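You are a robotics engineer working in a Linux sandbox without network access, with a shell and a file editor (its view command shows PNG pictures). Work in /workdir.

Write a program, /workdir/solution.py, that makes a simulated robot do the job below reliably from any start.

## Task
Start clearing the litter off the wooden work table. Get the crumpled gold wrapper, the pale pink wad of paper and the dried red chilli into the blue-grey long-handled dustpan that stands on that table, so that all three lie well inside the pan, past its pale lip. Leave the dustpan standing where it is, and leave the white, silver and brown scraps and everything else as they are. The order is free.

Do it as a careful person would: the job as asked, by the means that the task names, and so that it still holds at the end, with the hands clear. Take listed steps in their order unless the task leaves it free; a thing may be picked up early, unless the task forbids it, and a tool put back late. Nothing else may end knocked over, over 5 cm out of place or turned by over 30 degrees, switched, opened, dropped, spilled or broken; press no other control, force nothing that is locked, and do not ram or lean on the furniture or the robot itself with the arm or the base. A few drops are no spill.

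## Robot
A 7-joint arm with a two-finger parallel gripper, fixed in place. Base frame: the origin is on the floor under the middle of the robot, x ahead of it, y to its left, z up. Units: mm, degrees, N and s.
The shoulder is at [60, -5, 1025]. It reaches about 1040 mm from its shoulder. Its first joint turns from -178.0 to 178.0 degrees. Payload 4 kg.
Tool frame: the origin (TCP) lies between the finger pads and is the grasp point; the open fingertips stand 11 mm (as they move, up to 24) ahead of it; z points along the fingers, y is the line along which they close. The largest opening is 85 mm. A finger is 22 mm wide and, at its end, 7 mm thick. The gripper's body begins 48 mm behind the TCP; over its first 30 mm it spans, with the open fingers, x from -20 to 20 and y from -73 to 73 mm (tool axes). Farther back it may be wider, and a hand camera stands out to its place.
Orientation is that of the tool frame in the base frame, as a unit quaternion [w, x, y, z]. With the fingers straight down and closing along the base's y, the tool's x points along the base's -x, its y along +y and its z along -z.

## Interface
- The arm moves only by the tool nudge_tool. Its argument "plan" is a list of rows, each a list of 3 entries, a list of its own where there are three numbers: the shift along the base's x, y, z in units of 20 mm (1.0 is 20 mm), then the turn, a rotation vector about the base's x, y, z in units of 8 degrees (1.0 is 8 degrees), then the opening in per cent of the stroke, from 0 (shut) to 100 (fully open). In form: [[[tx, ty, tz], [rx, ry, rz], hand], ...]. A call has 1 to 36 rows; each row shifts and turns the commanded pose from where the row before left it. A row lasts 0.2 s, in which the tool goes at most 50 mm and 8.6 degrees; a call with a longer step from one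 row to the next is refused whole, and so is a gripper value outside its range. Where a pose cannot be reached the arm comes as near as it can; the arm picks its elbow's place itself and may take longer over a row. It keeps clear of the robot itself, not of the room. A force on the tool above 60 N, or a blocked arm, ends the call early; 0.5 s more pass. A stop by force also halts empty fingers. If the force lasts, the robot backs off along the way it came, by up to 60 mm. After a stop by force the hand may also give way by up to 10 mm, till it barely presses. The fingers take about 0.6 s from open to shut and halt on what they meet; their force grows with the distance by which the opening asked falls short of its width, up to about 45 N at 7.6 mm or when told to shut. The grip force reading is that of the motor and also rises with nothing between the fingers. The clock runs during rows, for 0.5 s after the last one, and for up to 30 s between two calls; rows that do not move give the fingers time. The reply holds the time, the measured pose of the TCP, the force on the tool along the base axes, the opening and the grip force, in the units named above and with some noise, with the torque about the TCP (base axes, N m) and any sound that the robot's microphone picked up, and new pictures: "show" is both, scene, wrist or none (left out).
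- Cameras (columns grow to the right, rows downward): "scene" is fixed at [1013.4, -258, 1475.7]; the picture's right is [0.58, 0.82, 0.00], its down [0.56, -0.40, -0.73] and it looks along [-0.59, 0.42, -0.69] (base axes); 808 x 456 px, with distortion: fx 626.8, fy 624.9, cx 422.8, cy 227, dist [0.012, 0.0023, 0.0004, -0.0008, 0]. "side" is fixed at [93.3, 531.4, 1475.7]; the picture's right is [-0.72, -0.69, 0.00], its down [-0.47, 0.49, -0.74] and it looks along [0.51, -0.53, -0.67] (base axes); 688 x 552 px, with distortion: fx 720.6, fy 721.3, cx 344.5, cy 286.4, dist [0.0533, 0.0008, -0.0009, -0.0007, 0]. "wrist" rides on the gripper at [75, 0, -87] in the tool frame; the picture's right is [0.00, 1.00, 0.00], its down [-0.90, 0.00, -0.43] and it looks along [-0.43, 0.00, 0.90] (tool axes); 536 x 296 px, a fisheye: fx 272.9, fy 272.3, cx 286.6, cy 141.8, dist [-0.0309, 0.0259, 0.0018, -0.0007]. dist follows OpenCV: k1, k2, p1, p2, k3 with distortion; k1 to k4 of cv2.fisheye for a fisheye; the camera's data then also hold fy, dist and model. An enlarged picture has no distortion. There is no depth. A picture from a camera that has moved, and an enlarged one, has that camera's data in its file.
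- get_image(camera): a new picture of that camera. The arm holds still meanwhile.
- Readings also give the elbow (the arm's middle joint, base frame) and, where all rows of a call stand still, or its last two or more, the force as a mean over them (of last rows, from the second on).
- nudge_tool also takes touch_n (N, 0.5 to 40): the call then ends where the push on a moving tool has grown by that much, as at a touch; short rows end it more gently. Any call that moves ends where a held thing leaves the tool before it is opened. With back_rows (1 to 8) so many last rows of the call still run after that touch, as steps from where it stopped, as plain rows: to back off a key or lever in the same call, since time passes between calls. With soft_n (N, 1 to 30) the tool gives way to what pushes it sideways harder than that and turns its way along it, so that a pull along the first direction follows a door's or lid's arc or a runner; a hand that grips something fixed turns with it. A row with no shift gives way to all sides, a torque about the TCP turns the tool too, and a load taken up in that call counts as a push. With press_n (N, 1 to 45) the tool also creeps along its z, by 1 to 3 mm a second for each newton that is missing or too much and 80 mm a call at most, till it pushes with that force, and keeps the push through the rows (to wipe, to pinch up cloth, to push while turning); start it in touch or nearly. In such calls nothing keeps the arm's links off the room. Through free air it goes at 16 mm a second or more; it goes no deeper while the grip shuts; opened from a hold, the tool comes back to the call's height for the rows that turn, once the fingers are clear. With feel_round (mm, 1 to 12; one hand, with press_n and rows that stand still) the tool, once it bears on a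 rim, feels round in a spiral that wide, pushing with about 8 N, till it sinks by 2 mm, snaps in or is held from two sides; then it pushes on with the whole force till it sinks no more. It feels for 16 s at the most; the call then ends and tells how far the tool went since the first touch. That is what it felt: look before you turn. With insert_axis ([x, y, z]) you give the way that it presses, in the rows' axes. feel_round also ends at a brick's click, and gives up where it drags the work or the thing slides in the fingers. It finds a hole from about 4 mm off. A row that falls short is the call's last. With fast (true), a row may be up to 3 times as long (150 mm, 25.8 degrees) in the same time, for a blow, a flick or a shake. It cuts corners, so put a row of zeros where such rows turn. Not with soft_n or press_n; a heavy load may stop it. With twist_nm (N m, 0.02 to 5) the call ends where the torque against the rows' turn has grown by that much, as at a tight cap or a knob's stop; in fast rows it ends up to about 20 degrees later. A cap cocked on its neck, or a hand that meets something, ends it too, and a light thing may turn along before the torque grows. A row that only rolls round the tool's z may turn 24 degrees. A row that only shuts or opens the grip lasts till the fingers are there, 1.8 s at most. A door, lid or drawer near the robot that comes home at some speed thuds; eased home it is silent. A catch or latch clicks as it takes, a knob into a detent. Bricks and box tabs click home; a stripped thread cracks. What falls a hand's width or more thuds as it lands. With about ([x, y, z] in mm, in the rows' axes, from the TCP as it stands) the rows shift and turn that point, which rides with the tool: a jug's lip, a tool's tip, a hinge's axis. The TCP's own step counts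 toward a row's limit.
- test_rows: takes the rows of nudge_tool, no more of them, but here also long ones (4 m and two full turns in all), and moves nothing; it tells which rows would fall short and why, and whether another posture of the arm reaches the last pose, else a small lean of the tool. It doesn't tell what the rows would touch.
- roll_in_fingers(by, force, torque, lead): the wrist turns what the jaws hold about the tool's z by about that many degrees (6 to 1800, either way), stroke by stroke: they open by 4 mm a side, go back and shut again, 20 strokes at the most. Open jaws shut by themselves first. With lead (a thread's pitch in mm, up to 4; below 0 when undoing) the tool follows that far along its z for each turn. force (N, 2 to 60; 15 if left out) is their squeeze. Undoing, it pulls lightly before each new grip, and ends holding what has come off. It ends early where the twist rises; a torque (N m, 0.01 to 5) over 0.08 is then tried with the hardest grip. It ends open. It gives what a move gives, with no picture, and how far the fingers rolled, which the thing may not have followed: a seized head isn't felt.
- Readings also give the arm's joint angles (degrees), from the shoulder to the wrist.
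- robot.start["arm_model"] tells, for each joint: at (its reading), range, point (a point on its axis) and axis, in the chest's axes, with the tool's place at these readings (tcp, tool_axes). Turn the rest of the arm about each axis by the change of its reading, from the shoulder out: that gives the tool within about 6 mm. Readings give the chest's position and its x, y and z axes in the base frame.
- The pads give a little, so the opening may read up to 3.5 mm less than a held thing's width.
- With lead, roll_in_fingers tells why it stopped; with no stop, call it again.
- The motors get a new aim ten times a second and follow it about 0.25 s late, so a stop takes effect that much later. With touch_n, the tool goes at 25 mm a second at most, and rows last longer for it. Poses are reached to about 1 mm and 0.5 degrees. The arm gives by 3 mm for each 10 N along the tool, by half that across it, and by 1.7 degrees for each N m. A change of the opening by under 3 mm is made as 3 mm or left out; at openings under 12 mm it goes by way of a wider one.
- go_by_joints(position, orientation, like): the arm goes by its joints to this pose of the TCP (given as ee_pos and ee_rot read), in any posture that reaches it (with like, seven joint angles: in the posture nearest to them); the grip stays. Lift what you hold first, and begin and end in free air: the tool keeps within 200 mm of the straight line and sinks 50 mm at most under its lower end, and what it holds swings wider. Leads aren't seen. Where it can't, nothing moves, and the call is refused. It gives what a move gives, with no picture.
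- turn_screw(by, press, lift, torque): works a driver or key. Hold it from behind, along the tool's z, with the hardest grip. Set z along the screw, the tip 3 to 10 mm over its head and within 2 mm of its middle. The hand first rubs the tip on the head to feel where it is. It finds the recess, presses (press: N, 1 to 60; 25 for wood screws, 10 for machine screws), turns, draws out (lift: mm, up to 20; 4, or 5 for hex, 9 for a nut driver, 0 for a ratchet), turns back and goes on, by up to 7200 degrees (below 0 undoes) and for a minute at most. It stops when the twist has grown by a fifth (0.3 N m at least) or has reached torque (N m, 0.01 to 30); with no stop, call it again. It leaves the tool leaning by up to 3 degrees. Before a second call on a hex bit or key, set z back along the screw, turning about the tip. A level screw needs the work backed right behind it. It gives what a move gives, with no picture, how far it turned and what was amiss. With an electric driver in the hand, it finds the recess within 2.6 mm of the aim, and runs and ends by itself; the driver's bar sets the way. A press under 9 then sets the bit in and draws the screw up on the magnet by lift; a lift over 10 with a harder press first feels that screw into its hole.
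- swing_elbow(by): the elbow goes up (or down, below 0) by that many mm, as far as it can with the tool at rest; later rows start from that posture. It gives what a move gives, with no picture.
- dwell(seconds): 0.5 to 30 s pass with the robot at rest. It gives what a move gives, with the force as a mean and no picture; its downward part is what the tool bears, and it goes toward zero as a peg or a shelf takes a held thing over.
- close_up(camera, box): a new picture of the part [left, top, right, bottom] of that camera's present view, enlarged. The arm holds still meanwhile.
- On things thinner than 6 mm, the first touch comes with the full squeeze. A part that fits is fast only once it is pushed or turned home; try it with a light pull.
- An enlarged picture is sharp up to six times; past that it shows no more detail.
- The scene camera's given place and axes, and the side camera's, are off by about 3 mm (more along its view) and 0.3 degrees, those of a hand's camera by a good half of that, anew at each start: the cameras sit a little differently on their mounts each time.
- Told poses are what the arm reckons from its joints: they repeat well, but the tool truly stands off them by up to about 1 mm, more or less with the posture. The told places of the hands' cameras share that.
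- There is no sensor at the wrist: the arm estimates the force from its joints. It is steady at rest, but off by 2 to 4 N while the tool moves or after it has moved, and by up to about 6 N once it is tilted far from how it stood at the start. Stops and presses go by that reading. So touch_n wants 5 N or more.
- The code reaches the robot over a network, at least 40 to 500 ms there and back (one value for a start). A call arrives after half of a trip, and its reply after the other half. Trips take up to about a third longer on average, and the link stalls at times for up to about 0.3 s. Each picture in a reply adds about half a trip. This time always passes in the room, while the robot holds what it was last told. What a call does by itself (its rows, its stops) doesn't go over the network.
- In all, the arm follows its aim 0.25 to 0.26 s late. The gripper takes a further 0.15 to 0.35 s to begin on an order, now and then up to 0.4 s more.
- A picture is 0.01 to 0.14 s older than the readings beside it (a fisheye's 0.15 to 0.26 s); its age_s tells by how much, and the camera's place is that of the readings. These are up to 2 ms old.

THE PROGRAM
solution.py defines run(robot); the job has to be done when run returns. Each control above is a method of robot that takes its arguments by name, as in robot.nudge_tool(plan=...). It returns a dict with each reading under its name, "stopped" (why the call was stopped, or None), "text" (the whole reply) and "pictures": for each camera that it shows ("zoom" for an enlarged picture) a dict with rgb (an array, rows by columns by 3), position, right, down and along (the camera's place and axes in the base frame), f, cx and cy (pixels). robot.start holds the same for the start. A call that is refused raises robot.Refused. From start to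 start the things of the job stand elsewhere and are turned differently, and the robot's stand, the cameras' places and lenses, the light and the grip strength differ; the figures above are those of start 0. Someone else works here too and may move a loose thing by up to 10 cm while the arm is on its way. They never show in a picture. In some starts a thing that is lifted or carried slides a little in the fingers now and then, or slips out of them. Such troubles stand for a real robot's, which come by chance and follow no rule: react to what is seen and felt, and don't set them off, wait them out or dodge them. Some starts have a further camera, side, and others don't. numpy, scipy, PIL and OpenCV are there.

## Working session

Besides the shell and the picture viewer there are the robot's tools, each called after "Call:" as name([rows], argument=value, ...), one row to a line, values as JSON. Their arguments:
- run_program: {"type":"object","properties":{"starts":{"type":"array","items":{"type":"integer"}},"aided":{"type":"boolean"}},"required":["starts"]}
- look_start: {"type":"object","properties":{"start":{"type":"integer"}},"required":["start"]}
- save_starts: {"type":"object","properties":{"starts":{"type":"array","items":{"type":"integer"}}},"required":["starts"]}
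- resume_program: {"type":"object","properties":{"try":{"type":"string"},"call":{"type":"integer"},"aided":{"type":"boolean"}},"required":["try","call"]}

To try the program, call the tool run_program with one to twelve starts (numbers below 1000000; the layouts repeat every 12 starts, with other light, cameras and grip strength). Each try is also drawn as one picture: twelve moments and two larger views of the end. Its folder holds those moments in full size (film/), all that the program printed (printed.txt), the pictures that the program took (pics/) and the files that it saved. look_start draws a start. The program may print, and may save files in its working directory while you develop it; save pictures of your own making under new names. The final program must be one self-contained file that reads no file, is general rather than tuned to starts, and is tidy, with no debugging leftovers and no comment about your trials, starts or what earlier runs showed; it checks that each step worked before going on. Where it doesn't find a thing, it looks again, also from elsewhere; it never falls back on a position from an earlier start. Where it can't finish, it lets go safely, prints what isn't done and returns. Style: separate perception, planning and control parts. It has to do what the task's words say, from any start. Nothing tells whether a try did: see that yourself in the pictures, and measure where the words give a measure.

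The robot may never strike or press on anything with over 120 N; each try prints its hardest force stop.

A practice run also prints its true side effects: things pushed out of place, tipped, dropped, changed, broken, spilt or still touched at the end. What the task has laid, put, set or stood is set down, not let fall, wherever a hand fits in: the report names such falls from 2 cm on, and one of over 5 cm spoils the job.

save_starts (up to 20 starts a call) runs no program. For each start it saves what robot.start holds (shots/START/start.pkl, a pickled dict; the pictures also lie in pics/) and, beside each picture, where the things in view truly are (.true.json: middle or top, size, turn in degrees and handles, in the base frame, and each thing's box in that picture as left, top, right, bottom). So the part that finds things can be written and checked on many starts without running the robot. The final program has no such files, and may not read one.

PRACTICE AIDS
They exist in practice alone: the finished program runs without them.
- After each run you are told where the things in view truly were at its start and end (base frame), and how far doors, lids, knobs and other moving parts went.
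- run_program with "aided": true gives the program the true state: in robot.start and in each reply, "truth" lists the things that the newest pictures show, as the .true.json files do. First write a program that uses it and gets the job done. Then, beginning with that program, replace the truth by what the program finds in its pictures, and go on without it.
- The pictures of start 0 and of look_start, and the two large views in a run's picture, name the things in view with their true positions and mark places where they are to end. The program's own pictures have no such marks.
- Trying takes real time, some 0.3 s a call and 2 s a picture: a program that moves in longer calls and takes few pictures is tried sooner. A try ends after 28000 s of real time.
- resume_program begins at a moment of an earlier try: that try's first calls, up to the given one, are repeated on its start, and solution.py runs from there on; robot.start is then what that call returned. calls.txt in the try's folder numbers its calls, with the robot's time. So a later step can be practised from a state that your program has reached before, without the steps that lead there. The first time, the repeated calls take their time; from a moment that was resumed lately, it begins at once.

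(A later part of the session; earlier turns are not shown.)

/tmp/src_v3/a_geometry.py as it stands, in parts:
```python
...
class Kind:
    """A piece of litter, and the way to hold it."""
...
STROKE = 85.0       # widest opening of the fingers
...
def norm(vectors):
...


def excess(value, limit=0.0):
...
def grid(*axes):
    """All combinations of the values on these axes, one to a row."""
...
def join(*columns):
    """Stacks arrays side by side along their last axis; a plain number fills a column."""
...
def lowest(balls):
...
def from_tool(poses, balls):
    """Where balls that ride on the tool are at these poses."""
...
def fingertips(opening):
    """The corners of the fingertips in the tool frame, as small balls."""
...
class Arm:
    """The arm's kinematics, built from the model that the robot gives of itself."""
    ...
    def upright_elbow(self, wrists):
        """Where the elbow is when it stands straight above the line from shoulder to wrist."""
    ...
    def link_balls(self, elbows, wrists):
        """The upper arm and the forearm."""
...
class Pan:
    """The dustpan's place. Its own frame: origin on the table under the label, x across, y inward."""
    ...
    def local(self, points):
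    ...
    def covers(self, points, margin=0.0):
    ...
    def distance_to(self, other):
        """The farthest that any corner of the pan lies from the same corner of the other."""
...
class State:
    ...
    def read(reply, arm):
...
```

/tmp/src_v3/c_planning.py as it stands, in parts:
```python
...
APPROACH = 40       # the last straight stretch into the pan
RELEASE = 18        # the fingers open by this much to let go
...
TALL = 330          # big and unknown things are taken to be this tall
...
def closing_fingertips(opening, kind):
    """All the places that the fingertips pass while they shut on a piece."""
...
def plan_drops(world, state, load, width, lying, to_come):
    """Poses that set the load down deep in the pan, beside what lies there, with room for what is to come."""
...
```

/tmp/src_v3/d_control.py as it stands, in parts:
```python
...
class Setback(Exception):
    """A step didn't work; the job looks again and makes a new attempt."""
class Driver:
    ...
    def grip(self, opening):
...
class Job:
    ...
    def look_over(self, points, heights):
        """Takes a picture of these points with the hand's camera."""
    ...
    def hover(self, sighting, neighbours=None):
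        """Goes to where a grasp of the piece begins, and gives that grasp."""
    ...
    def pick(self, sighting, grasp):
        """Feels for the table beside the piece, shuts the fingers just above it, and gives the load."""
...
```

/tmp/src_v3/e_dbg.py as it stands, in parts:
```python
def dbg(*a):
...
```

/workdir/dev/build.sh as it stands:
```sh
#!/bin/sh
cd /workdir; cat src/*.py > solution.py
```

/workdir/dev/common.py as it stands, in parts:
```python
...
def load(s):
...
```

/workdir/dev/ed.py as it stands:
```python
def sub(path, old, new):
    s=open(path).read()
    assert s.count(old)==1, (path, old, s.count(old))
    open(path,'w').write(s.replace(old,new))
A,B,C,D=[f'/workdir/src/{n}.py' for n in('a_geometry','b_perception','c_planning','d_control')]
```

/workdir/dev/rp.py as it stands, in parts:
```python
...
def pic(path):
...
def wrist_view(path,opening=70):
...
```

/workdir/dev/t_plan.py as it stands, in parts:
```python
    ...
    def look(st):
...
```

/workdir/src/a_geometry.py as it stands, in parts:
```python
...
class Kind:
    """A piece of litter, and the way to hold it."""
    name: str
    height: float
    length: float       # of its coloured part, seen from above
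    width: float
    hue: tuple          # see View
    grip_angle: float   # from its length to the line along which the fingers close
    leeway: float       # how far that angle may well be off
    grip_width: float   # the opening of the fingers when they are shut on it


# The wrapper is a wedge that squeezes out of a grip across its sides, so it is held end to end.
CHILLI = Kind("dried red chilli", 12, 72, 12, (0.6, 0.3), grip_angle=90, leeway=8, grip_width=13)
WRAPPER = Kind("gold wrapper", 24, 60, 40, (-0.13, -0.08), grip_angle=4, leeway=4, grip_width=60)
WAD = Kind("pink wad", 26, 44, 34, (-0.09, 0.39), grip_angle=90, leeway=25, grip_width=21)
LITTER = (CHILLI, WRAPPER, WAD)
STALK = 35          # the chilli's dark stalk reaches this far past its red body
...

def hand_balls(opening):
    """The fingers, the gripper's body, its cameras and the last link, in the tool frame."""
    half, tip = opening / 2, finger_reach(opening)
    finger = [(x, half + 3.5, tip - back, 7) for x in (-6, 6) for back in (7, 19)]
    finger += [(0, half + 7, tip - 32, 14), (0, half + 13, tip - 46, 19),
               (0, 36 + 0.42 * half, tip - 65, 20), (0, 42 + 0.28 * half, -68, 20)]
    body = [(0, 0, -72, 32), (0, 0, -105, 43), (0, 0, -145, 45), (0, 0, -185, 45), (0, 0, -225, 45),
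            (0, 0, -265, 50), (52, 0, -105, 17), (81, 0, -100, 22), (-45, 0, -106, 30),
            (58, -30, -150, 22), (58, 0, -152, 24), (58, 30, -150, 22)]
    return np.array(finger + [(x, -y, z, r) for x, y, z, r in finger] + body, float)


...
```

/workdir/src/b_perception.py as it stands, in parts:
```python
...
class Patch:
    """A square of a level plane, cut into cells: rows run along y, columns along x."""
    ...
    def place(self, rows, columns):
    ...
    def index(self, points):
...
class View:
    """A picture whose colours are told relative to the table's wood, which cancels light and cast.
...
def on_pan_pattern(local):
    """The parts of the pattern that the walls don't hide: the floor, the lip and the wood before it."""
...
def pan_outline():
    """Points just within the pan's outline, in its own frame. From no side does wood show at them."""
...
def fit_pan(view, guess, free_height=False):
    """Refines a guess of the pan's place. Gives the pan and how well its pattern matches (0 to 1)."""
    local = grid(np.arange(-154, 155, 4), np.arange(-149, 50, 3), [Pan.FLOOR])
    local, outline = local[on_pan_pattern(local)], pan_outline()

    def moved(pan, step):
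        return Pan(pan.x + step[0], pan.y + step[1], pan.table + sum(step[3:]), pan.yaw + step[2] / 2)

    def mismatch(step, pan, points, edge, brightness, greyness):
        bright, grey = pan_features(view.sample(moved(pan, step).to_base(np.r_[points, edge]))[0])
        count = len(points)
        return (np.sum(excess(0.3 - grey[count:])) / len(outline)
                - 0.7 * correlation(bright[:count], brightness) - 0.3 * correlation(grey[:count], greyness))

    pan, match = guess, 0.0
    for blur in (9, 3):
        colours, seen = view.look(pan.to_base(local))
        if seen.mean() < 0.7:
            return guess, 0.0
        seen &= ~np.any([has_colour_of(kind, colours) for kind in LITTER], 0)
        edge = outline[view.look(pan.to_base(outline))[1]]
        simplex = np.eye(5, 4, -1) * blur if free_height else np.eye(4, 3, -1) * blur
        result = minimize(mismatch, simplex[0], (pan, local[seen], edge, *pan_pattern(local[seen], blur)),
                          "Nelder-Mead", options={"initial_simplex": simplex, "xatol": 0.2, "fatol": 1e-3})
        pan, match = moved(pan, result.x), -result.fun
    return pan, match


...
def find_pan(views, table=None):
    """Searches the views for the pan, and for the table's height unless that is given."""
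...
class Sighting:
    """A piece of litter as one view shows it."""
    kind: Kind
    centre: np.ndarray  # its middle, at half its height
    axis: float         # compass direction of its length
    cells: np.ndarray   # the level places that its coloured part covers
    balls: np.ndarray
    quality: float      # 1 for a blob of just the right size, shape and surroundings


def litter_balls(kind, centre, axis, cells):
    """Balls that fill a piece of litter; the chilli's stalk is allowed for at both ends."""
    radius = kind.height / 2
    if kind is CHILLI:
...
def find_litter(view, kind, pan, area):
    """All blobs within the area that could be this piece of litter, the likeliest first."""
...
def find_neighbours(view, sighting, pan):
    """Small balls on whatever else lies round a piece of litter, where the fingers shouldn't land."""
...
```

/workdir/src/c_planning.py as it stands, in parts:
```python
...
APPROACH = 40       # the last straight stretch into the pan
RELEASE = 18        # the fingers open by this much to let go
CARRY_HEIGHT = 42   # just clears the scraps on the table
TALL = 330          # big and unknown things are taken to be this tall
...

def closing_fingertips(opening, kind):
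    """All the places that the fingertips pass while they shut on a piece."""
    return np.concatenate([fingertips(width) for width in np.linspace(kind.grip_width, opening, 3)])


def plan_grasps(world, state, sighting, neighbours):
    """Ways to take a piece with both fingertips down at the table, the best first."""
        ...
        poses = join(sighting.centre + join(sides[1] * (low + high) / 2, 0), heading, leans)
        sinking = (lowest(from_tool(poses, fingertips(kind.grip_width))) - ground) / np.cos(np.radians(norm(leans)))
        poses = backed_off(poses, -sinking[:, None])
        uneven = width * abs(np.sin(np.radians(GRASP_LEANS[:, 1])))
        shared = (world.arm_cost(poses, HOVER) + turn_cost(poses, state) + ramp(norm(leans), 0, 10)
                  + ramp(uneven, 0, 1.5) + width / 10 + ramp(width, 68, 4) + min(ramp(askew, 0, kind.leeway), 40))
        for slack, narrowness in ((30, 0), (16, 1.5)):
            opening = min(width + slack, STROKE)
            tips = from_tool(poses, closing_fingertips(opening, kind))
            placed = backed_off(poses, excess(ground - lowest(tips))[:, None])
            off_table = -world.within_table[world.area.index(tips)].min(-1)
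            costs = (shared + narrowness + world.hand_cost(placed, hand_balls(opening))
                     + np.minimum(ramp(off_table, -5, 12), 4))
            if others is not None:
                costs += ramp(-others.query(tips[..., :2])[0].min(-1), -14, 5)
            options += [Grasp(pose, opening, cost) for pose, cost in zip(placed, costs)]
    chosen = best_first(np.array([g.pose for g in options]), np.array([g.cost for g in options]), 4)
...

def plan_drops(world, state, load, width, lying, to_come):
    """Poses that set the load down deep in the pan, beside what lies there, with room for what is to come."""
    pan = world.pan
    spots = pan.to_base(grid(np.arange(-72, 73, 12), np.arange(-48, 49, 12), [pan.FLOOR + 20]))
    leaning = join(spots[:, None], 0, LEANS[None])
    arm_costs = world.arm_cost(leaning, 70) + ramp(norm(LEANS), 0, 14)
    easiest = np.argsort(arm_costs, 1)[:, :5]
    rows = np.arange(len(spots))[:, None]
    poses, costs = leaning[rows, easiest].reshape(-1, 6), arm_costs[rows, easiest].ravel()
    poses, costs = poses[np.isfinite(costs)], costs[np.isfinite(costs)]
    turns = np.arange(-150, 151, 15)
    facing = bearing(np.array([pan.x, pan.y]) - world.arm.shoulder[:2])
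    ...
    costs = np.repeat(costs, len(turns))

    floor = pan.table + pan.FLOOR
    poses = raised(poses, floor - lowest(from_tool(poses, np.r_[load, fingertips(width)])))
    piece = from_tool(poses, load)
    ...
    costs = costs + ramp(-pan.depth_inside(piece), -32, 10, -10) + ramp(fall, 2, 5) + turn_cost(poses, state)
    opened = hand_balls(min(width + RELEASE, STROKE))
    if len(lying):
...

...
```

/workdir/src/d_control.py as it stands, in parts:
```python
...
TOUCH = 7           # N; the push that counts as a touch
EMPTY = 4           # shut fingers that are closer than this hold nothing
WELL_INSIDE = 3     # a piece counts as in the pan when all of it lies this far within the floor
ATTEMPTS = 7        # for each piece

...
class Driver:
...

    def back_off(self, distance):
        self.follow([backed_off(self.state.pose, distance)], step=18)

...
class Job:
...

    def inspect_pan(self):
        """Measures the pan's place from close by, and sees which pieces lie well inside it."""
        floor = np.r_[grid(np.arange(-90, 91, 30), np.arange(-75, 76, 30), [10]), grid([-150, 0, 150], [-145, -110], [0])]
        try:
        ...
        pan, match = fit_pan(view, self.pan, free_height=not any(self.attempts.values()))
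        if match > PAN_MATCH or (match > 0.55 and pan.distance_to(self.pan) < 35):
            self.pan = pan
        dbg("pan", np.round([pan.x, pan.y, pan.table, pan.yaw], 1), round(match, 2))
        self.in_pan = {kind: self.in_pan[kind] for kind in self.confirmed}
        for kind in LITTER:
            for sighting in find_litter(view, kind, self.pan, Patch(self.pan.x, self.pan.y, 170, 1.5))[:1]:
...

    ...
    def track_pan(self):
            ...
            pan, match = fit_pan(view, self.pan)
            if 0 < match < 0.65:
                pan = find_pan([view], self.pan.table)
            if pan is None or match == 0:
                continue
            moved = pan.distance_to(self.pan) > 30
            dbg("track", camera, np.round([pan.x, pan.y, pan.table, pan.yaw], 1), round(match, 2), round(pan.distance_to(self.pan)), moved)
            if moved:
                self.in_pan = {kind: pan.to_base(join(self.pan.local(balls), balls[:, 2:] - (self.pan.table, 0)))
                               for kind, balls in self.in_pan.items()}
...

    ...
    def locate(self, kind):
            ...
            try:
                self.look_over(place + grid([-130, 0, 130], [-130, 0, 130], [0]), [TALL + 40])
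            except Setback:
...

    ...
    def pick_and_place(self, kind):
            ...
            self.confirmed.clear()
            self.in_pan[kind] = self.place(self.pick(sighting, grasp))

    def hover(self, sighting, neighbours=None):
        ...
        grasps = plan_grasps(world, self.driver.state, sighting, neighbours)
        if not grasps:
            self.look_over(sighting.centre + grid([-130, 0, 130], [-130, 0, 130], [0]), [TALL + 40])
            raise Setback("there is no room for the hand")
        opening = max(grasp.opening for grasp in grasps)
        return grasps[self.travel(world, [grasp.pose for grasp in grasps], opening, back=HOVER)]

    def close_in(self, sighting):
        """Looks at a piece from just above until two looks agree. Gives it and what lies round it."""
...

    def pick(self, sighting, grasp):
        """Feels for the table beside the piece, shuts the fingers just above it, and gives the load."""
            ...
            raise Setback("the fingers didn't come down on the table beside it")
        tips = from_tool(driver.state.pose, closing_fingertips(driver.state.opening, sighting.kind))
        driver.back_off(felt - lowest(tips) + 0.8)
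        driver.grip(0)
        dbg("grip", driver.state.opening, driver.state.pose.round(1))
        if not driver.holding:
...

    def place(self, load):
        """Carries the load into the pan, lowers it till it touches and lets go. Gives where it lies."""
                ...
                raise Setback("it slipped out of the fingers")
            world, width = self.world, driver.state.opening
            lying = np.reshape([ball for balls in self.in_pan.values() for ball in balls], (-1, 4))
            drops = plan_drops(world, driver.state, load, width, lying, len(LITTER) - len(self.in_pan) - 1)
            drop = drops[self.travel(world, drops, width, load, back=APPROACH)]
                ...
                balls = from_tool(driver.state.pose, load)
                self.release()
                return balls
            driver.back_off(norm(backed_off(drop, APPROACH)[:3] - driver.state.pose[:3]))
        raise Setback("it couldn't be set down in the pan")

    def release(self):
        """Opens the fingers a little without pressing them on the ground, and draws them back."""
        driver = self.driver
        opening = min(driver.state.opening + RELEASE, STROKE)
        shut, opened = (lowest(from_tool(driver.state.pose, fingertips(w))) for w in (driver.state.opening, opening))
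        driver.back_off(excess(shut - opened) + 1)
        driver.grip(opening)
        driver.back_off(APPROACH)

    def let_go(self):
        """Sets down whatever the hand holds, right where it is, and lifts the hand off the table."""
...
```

```bash
cd /workdir/dev; python3 - <<'E'
from ed import *
sub(B,"""        if seen.mean() < 0.7:
            return guess, 0.0
""","""        if seen.mean() < 0.7 or seen[on_label].mean() < 0.7:
            return guess, 0.0
""")
sub(B,"""    local, outline = local[on_pan_pattern(local)], pan_outline()
""","""    local, outline = local[on_pan_pattern(local)], pan_outline()
    on_label = np.all(abs(local[:, :2]) < (60, 25), 1)
""")
E
sh build.sh; cat > t21.py <<'E'
from rp import *
from common import load
from multiprocessing import Pool
np.set_printoptions(precision=0,suppress=True,linewidth=200)
def one(r):
    s=int(r.split('start')[1]); d,T=load(s); arm=S.Arm(d); tp=S.Pan(*T['pan']['top'][:2],780,T['pan']['yaw']); out=[]
    fs=sorted(glob.glob(r+'/pics/*.png')); w=None
    for f in fs[3:90]:
        n=int(f.split('/')[-1][:3])
        if 'wrist' in f: w=wrist_view(f,50); wn=n; continue
        if w is None or n-wn>2 or w.tcp[2]>900: continue
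        wr=w.tcp-w.R[:,2]*S.WRIST_BACK
        v=S.View(pic(f),np.r_[w.robot_balls,arm.link_balls(arm.upright_elbow(wr),wr)])
        p,m=S.fit_pan(v,tp); out.append((s,n,f[-9:-4],m,p.distance_to(tp),bool(tp.covers(w.tcp))))
    return out
R=sum(Pool(2).map(one,sorted(glob.glob('/workdir/runs/01[35]*'))),[])
for over in (False,True):
    r=[x for x in R if x[5]==over]; print(over,len(r),'hidden',sum(x[3]==0 for x in r),np.percentile([x[3]*100 for x in r if x[3]],[0,10,50]),np.percentile([x[4] for x in r if x[3]],[50,90,100]))
print([(x[0],x[1],x[2],round(x[3],2),round(x[4])) for x in R if x[4]>20 or 0<x[3]<0.72])
E
python3 t21.py
```

```text
False 69 hidden 7 [61. 87. 93.] [ 6.  9. 16.]
True 85 hidden 37 [34. 68. 85.] [ 7. 16. 24.]
[(14, 30, 'scene', np.float64(0.7), 7), (19, 156, 'scene', np.float64(0.49), 6), (9, 46, 'scene', np.float64(0.68), 5), (26, 43, 'scene', np.float64(0.65), 4), (33, 28, '_side', np.float64(0.69), 6), (33, 32, '_side', np.float64(0.68), 15), (33, 42, '_side', np.float64(0.68), 16), (33, 110, '_side', np.float64(0.86), 24), (34, 59, 'scene', np.float64(0.71), 8), (34, 61, '_side', np.float64(0.47), 6), (34, 89, '_side', np.float64(0.47), 5), (34, 146, '_side', np.float64(0.34), 6), (47, 72, '_side', np.float64(0.61), 4)]
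```

```bash
cd /workdir; tail -3 runs/017_start17/dbg.txt | cut -c1-200; grep -n z868 runs/017_start17/dbg.txt | cut -c1-30; wc -l runs/017_start17/dbg.txt; cat dev/t_plan.py
```

```text
EXP a150 x0.6 slow tilt0 z793.0 felt12 pax-6 px3.7 py-0.7 q0.85 | w0.0 dz7.2 LOST nothing flew5 19:20.1/2,
EXP a65 x-1.4 slow tilt0 z793.0 felt1 pax-5 px1.4 py-0.8 q0.91 | w21.2 dz0.4 lift21.2 carry21.2  29:30.4/2,26:27.2/5,22:25.7/8,19:23.6/13,16:21.9/23,12:21.2/32,
EXP a89 x-1.2 fast tilt0 z793.0 felt1 pax-1 px3.8 py-0.4 q0.98 | w21.6 dz-0.1 lift21.9 carry21.9  
21:EXP a103 x1.9 slow tilt0 z8
31 runs/017_start17/dbg.txt
import sys,time; sys.path.insert(0,'/workdir/dev')
from common import *
from crops import toworld
import solution as S
from multiprocessing import Pool
np.set_printoptions(precision=0,suppress=True,linewidth=200)
N={S.CHILLI:'dried chilli',S.WRAPPER:'toffee wrapper',S.WAD:'paper wad'}
def one(s):
    d,T=load(s); arm=S.Arm(d); st=S.State.read(d,arm); pan=S.Pan(*T['pan']['top'][:2],780,T['pan']['yaw'])
    cams=['scene','wrist'] if len(sys.argv)>2 else ['scene','side','wrist']
    V={c:S.View(d['pictures'][c],st.balls(arm)) for c in cams}
    m=S.TableMap()
    for v in V.values(): m.add(v,pan)
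    w=S.World(arm,pan,m); out=[f'== {s}']
    binc=toworld(s,T,(-254,199))
    wr,axes=d['pictures']['wrist'],S.tool_axes(st.pose)
    mount=dict(wr,position=(wr['position']-st.pose[:3])@axes,**{n:wr[n]@axes for n in('right','down','along')})
    if st.joints[1]<0:
        f=float(arm.facing(st.pose)); p=np.r_[st.pose[:3],f,0,0]
        j,e=arm.track(np.array([f,20,0,90,0,70,0.]),np.array([p]*5)); st=S.State(p,j[-1],e[-1],85)
    info={}
    def go(st,goals,opening,load=(),back=0):
        for i,g in enumerate(goals):
            path=S.plan_route(w,st,S.backed_off(g,back),opening,load,g)
            if path is not None:
                full=S.densified(np.r_[path,[g]]); j,e=arm.track(st.joints,full)
                b=S.from_tool(full,S.hand_balls(opening)).reshape(-1,4); b=b[b[:,2]-b[:,3]<1085]
                gap=(S.norm(b[:,:2]-binc)-b[:,3]-135).min() if len(b) else 999
                info['t']=f'#{i} maxz{path[:,2].max()-780:.0f} len{S.norm(np.diff(path[:,:3],axis=0)).sum():.0f} bin{gap:.0f}'
                return i,S.State(g,j[-1],e[-1],opening)
        info['t']='NOROUTE(%d)'%len(goals); return None,st
    def up(st,p):
        j,e=arm.track(st.joints,S.densified(np.array([st.pose,p]))); return S.State(p,j[-1],e[-1],st.opening)
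    floor=np.r_[S.grid(np.arange(-90,91,30),np.arange(-75,76,30),[10]),S.grid([-150,0,150],[-145,-110],[0])]
    def look(st):
        t=time.time(); L=S.plan_looks(w,st,mount,pan.to_base(floor),(170,240,370)); i,st=go(st,L,85)
        out.append(f'  look {st.pose} {info["t"]} {time.time()-t:.1f}s'); return st
    st=look(st); lying=np.zeros((0,4))
    for n,k in enumerate(S.LITTER):
        F=[f for v in V.values() for f in S.find_litter(v,k,pan,S.workspace(2.5)) if S.norm(f.centre[:2]-T[N[k]]['centre'][:2])<40]
        sg=max(F,key=lambda f:f.quality); t=time.time()
        G=S.plan_grasps(w,st,sg,None); i,st=go(st,[g.pose for g in G],G[0].opening if G else 85,back=S.HOVER)
        o=f'  {k.name[:5]} {info["t"]} {time.time()-t:.1f}s'
        if i is None: out.append(o); continue
        g=G[i]; o+=f' c{g.cost:.0f} lean{S.direction([g.pose[3],g.pose[3]+90])@g.pose[4:]} ask{S.wrap(2*(g.pose[3]+90-sg.axis-k.grip_angle))/2:.0f} op{g.opening:.0f} |'
        ld=S.to_tool(g.pose,sg.balls); wd=k.grip_width; st=up(S.replace(st,opening=wd),S.raised(g.pose,S.CARRY_HEIGHT)); t=time.time()
        D=S.plan_drops(w,st,ld,wd,lying,2-n); i,st=go(st,D,wd,ld,S.APPROACH)
        o+=f' {info["t"]} {time.time()-t:.1f}s'
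        if i is not None:
            b=S.from_tool(st.pose,ld); gap=S.ball_gaps(b,lying).min() if len(lying) else 99
            o+=f' at{pan.local(st.pose)} lean{S.norm(st.pose[4:]):.0f} in{pan.depth_inside(b):.0f} gap{gap:.0f} j7 {st.joints[6]:.0f}'
            lying=np.r_[lying,b]; st=up(st,S.backed_off(st.pose,S.APPROACH))
        out.append(o)
    st=look(st)
    return '\n'.join(out)
if __name__=='__main__':
    for r in Pool(2).imap(one,eval(sys.argv[1])): print(r,flush=True)
```

```bash
cd /workdir/dev; python3 - <<'E'
from ed import *
sub(A,"""    grip_width: float   # the opening of the fingers when they are shut on it
""","""    grip_width: float   # the opening of the fingers when they are shut on it
    free_width: float   # an opening in which it can't stay hooked
""")
sub(A,"""CHILLI = Kind("dried red chilli", 12, 72, 12, (0.6, 0.3), grip_angle=90, leeway=8, grip_width=13)
WRAPPER = Kind("gold wrapper", 24, 60, 40, (-0.13, -0.08), grip_angle=4, leeway=4, grip_width=60)
WAD = Kind("pink wad", 26, 44, 34, (-0.09, 0.39), grip_angle=90, leeway=25, grip_width=21)
""","""CHILLI = Kind("dried red chilli", 12, 72, 12, (0.6, 0.3), grip_angle=90, leeway=8, grip_width=13, free_width=32)
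WRAPPER = Kind("gold wrapper", 24, 60, 40, (-0.13, -0.08), grip_angle=7, leeway=4, grip_width=60, free_width=78)
WAD = Kind("pink wad", 26, 44, 34, (-0.09, 0.39), grip_angle=90, leeway=20, grip_width=21, free_width=54)
""")
sub(C,"""RELEASE = 18        # the fingers open by this much to let go
""","")
sub(C,'''def plan_drops(world, state, load, width, lying, to_come):
    """Poses that set the load down deep in the pan, beside what lies there, with room for what is to come."""
''','''def plan_drops(world, state, load, opening, lying, to_come):
    """Poses that set the load down deep in the pan, beside what lies there, with room for what is to come.

    The fingers have room to open that wide there.
    """
''')
sub(C,"np.r_[load, fingertips(width)]","np.r_[load, fingertips(state.opening)]")
sub(C,"hand_balls(min(width + RELEASE, STROKE))","hand_balls(opening)")
sub(B,"""    quality: float      # 1 for a blob of just the right size, shape and surroundings
""","""    quality: float      # 1 for a blob of just the right size, shape and surroundings

    def moved_to(self, centre):
        shift = centre - self.centre
        return replace(self, centre=centre, cells=self.cells + shift[:2], balls=self.balls + join(shift, 0))
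""")
sub(D,"""EMPTY = 4 ""","""SHUT_STEP = 4       # the fingers shut by this much at a time
EMPTY = 4 """)
sub(D,'''    def back_off(self, distance):
''','''    def shut_over(self, ground, width):
        """Shuts the fingers with their tips just above the ground, on a thing that is about so wide.

        They go step by step: under the full squeeze at once, a crumpled thing may shoot out.
        """
        while self.opening - SHUT_STEP > 12 and self.state.opening < self.opening + 9:
            narrowest = min(width, self.state.opening - SHUT_STEP)
            rise = ground + 0.8 - lowest(from_tool(self.state.pose, closing_fingertips(self.state.opening, narrowest)))
            if rise > 0.8:
                self.back_off(rise)
            self.grip(self.opening - SHUT_STEP)
        self.grip(0)

    def release(self, opening):
        """Opens the fingers without pressing them on the ground, and draws them back."""
        shut, opened = (lowest(from_tool(self.state.pose, fingertips(w))) for w in (self.state.opening, opening))
        self.back_off(excess(shut - opened) + 1)
        self.grip(opening)
        self.back_off(APPROACH)

    def back_off(self, distance):
''')
sub(C,'''def closing_fingertips(opening, kind):
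    """All the places that the fingertips pass while they shut on a piece."""
    return np.concatenate([fingertips(width) for width in np.linspace(kind.grip_width, opening, 3)])


''','')
sub(C,"closing_fingertips(opening, kind))","closing_fingertips(opening, kind.grip_width))")
sub(A,'''def hand_balls(opening):
''','''def closing_fingertips(opening, width):
    """All the places that the fingertips pass while they shut on a thing of this width."""
    return np.concatenate([fingertips(between) for between in np.linspace(width, opening, 3)])


def hand_balls(opening):
''')
sub(D,'''        tips = from_tool(driver.state.pose, closing_fingertips(driver.state.opening, sighting.kind))
        driver.back_off(felt - lowest(tips) + 0.8)
        driver.grip(0)
''','''        driver.shut_over(felt, sighting.kind.grip_width)
''')
sub(D,'''    def release(self):
        """Opens the fingers a little without pressing them on the ground, and draws them back."""
        driver = self.driver
        opening = min(driver.state.opening + RELEASE, STROKE)
        shut, opened = (lowest(from_tool(driver.state.pose, fingertips(w))) for w in (driver.state.opening, opening))
        driver.back_off(excess(shut - opened) + 1)
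        driver.grip(opening)
        driver.back_off(APPROACH)

''','')
sub(D,'''                self.release()
                return balls
''','''                driver.release(opening)
                return balls
''')
sub(D,'''                self.release()
            elif''','''                driver.release(min(driver.state.opening + 35, STROKE))
            elif''')
sub(D,'''    def place(self, load):''','''    def place(self, kind, load):''')
sub(D,'''self.place(self.pick(sighting, grasp))''','''self.place(kind, self.pick(sighting, grasp))''')
sub(D,'''            world, width = self.world, driver.state.opening
''','''            world, width = self.world, driver.state.opening
            opening = float(np.clip(width + 15, kind.free_width, STROKE))
''')
sub(D,"plan_drops(world, driver.state, load, width, lying","plan_drops(world, driver.state, load, opening, lying")
# tracking
sub(D,'''            if 0 < match < 0.65:
                pan = find_pan([view], self.pan.table)
            if pan is None or match == 0:
                continue
            moved = pan.distance_to(self.pan) > 30
            dbg("track", camera, np.round([pan.x, pan.y, pan.table, pan.yaw], 1), round(match, 2), round(pan.distance_to(self.pan)), moved)
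            if moved:
''','''            dbg("track", camera, np.round([pan.x, pan.y, pan.table, pan.yaw], 1), round(match, 2), round(pan.distance_to(self.pan)), False)
            if match > 0.65 and pan.distance_to(self.pan) < PAN_DOUBT:
                return False
            pan = find_pan([view], self.pan.table) if match else None
            if pan and pan.distance_to(self.pan) > PAN_DOUBT:
                dbg("track", camera, np.round([pan.x, pan.y, pan.table, pan.yaw], 1), round(match, 2), round(pan.distance_to(self.pan)), True)
''')
sub(D,'''                self.pan = pan
            return moved
        return False
''','''                self.pan = pan
                return True
        return False
''')
sub(D,"pan.distance_to(self.pan) < 35):","pan.distance_to(self.pan) < PAN_DOUBT):")
sub(D,"""ATTEMPTS = 7 ""","""PAN_DOUBT = 35      # two cameras may differ by this much on where the pan stands
ATTEMPTS = 7 """)
sub(D,'''        if not grasps:
            self.look_over(sighting.centre + grid([-130, 0, 130], [-130, 0, 130], [0]), [TALL + 40])
''','''        if not grasps:
            self.doubted.append((sighting.kind, sighting.centre))
            self.look_round(sighting.centre, 130, [TALL + 40])
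''')
sub(D,"self.look_over(place + grid([-130, 0, 130], [-130, 0, 130], [0]), [TALL + 40])","self.look_round(place, 130, [TALL + 40])")
sub(D,'''    def inspect_pan(self):
''','''    def look_round(self, place, reach, heights):
        return self.look_over(place + grid([-reach, 0, reach], [-reach, 0, reach], [0]), heights)

    def inspect_pan(self):
''')
s=open(D).read(); i=s.index('    def close_in('); j=s.index('    def pick(self')
s=s[:i]+'''    def look_closely(self, sighting, neighbours):
        """Looks at a piece from where its grasp begins, else from farther off, out of the hand's shadow."""
        kind, area = sighting.kind, Patch(*sighting.centre[:2], 180, 1.2)
        grasp = self.hover(sighting, neighbours)
        view = self.look("wrist")
        found = find_litter(view, kind, self.pan, area)
        if not found:
            dbg("SETBACK second look")
            view = self.look_round(sighting.centre, 60, (150, 220))
            found = find_litter(view, kind, self.pan, area)
        if not found:
            self.doubted.append((kind, sighting.centre))
            raise Setback("it isn't where it was seen")
        dbg("look", kind.name, found[0].centre.round(1), round(found[0].axis), round(found[0].quality, 2), "shift", round(norm(found[0].centre - sighting.centre), 1), "op", round(grasp.opening), "cost", round(grasp.cost, 1))
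        return found[0], find_neighbours(view, found[0], self.pan)

    def close_in(self, sighting):
        """Looks at a piece from close by until two looks agree. Gives it and what lies round it."""
        neighbours, centres = None, []
        for _ in range(5):
            sighting, neighbours = self.look_closely(sighting, neighbours)
            if centres and norm(sighting.centre - centres[-1]) < 9:
                return sighting, neighbours
            centres.append(sighting.centre)
        # A piece that stands on end shows another outline from each side, and its foot lies amid them.
        middle = np.mean(centres[1:], 0)
        if norm(centres[1:] - middle).max() > 30:
            raise Setback("the looks at it don't agree")
        return sighting.moved_to(middle), None

'''+s[j:]
open(D,'w').write(s)
E
sed -i 's/S.plan_drops(w,st,ld,wd,lying/S.plan_drops(w,st,ld,k.free_width,lying/' t_plan.py; sh build.sh; python3 t_plan.py "range(12)" | grep -v look | cut -c1-170
```

```text
== 0
  dried #0 maxz370 len281 bin288 0.4s c2 lean[0. 0.] ask0 op45 | #0 maxz68 len246 bin83 0.4s at[-12. -12.] lean5 in33 gap99 j7 46
  gold  #0 maxz93 len245 bin83 0.4s c7 lean[0. 0.] ask-0 op85 | #0 maxz61 len223 bin108 0.4s at[-48. -36.] lean0 in30 gap14 j7 -46
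  pink  #0 maxz99 len346 bin108 0.4s c3 lean[0. 0.] ask-0 op64 | #0 maxz81 len302 bin151 0.4s at[36.  0.] lean5 in54 gap14 j7 -28
== 1
  dried #0 maxz370 len287 bin223 0.6s c2 lean[0. 0.] ask0 op43 | #0 maxz68 len234 bin147 0.6s at[ 12. -12.] lean5 in30 gap99 j7 -30
  gold  #0 maxz93 len356 bin137 0.6s c6 lean[0. 0.] ask0 op85 | #0 maxz61 len328 bin145 0.5s at[ 48. -36.] lean0 in34 gap17 j7 53
  pink  #0 maxz99 len247 bin145 0.4s c4 lean[0. 0.] ask0 op64 | #0 maxz68 len309 bin88 0.4s at[-60. -24.] lean5 in31 gap21 j7 71
== 2
  dried #0 maxz370 len353 bin263 0.4s c2 lean[0. 0.] ask0 op44 | #0 maxz68 len301 bin138 0.4s at[-12. -24.] lean5 in35 gap99 j7 -27
  gold  #0 maxz93 len174 bin129 0.4s c6 lean[0. 0.] ask0 op85 | #0 maxz64 len151 bin172 0.4s at[ 48. -36.] lean5 in32 gap15 j7 -81
  pink  #0 maxz99 len423 bin172 0.4s c5 lean[0. 0.] ask-0 op63 | #0 maxz67 len489 bin67 0.4s at[-48.  -0.] lean10 in40 gap12 j7 68
== 3
  dried #0 maxz370 len436 bin282 0.4s c2 lean[0. 0.] ask0 op43 | #0 maxz72 len349 bin163 0.4s at[ -0. -48.] lean0 in34 gap99 j7 -49
  gold  #0 maxz93 len450 bin155 0.4s c10 lean[0. 0.] ask0 op85 | #0 maxz64 len493 bin129 0.4s at[24. 12.] lean5 in50 gap32 j7 -91
  pink  #0 maxz102 len288 bin132 0.4s c4 lean[0. 0.] ask-0 op62 | #0 maxz71 len321 bin86 0.4s at[-60.   0.] lean5 in30 gap35 j7 -40
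== 4
  dried #0 maxz370 len319 bin217 0.6s c2 lean[0. 0.] ask0 op43 | #0 maxz67 len300 bin125 0.6s at[-12. -12.] lean0 in36 gap99 j7 -38
  gold  #0 maxz107 len430 bin86 0.6s c7 lean[0. 0.] ask0 op85 | #0 maxz74 len437 bin101 0.6s at[ 36. -36.] lean0 in32 gap15 j7 59
  pink  #0 maxz99 len349 bin136 0.4s c4 lean[0. 0.] ask0 op64 | #0 maxz80 len419 bin54 0.4s at[-48.  12.] lean7 in44 gap15 j7 38
== 5
  dried #0 maxz370 len309 bin314 0.4s c3 lean[-0. -2.] ask0 op43 | #0 maxz68 len394 bin147 0.5s at[ 12. -12.] lean5 in31 gap99 j7 -31
  gold  #0 maxz93 len353 bin137 0.4s c6 lean[0. 0.] ask-0 op85 | #0 maxz61 len322 bin145 0.4s at[ 48. -36.] lean0 in33 gap18 j7 48
  pink  #0 maxz99 len232 bin145 0.6s c3 lean[0. 0.] ask0 op59 | #0 maxz68 len295 bin103 0.6s at[-48.  -0.] lean5 in39 gap26 j7 -76
== 6
  dried #0 maxz370 len357 bin261 0.5s c3 lean[0. 0.] ask-0 op43 | #0 maxz67 len370 bin135 0.5s at[  0. -12.] lean0 in47 gap99 j7 -31
  gold  #0 maxz94 len418 bin125 0.4s c7 lean[ 5. -0.] ask0 op85 | #0 maxz63 len408 bin163 0.4s at[ 36. -36.] lean0 in31 gap13 j7 -94
  pink  #0 maxz99 len423 bin164 0.4s c3 lean[0. 0.] ask-0 op60 | #0 maxz68 len492 bin77 0.4s at[-48.  12.] lean7 in42 gap16 j7 -99
== 7
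  dried #0 maxz370 len430 bin181 0.6s c2 lean[0. 0.] ask0 op45 | #0 maxz238 len1485 bin72 1.0s at[ 24. -12.] lean15 in33 gap99 j7 77
  gold  #0 maxz244 len677 bin72 0.7s c6 lean[0. 0.] ask0 op85 | #0 maxz176 len738 bin62 1.0s at[-24. -36.] lean25 in27 gap20 j7 -23
  pink  #1 maxz159 len1006 bin111 1.3s c8 lean[15. -2.] ask-10 op59 | #0 maxz151 len979 bin65 0.8s at[72. 24.] lean5 in19 gap34 j7 106
== 8
  dried #0 maxz370 len282 bin246 0.4s c1 lean[0. 0.] ask0 op43 | #0 maxz67 len196 bin104 0.5s at[ 12. -12.] lean0 in33 gap99 j7 61
  gold  #0 maxz93 len411 bin101 0.4s c6 lean[0. 0.] ask0 op85 | #0 maxz63 len425 bin103 0.4s at[-60. -36.] lean5 in27 gap22 j7 87
  pink  #0 maxz99 len470 bin104 0.4s c4 lean[0. 0.] ask0 op60 | #0 maxz68 len481 bin152 0.4s at[48. 12.] lean10 in41 gap14 j7 -33
== 9
  dried #0 maxz370 len304 bin299 0.7s c3 lean[ 0. -2.] ask0 op43 | #0 maxz72 len379 bin147 0.7s at[ 12. -12.] lean5 in31 gap99 j7 -29
  gold  #0 maxz93 len507 bin133 0.7s c6 lean[0. 0.] ask0 op85 | #0 maxz61 len504 bin169 0.6s at[ 48. -36.] lean0 in34 gap18 j7 -94
  pink  #0 maxz103 len516 bin174 0.7s c4 lean[0. 0.] ask-0 op63 | #0 maxz76 len594 bin89 0.6s at[-60.  -0.] lean5 in31 gap35 j7 -61
== 10
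  dried #0 maxz370 len333 bin336 0.4s c1 lean[0. 0.] ask0 op43 | #0 maxz67 len327 bin158 0.5s at[ -0. -48.] lean0 in39 gap99 j7 -69
  gold  #0 maxz93 len405 bin123 0.5s c7 lean[0. 0.] ask0 op85 | #0 maxz64 len467 bin70 0.5s at[-36.  -0.] lean7 in46 gap21 j7 30
  pink  #0 maxz99 len536 bin74 0.5s c3 lean[0. 0.] ask-0 op59 | #0 maxz68 len551 bin144 0.5s at[36. 12.] lean5 in54 gap23 j7 -94
== 11
  dried #0 maxz370 len349 bin263 0.7s c1 lean[0. 0.] ask0 op43 | #0 maxz67 len358 bin94 0.8s at[  0. -12.] lean0 in44 gap99 j7 86
  gold  #0 maxz93 len329 bin94 0.7s c6 lean[0. 0.] ask0 op85 | #0 maxz72 len277 bin97 0.7s at[-48. -36.] lean5 in32 gap17 j7 -10
  pink  #0 maxz125 len344 bin106 0.7s c7 lean[-15.  -0.] ask10 op65 | #0 maxz77 len550 bin153 0.7s at[60. 12.] lean5 in32 gap26 j7 -79
```

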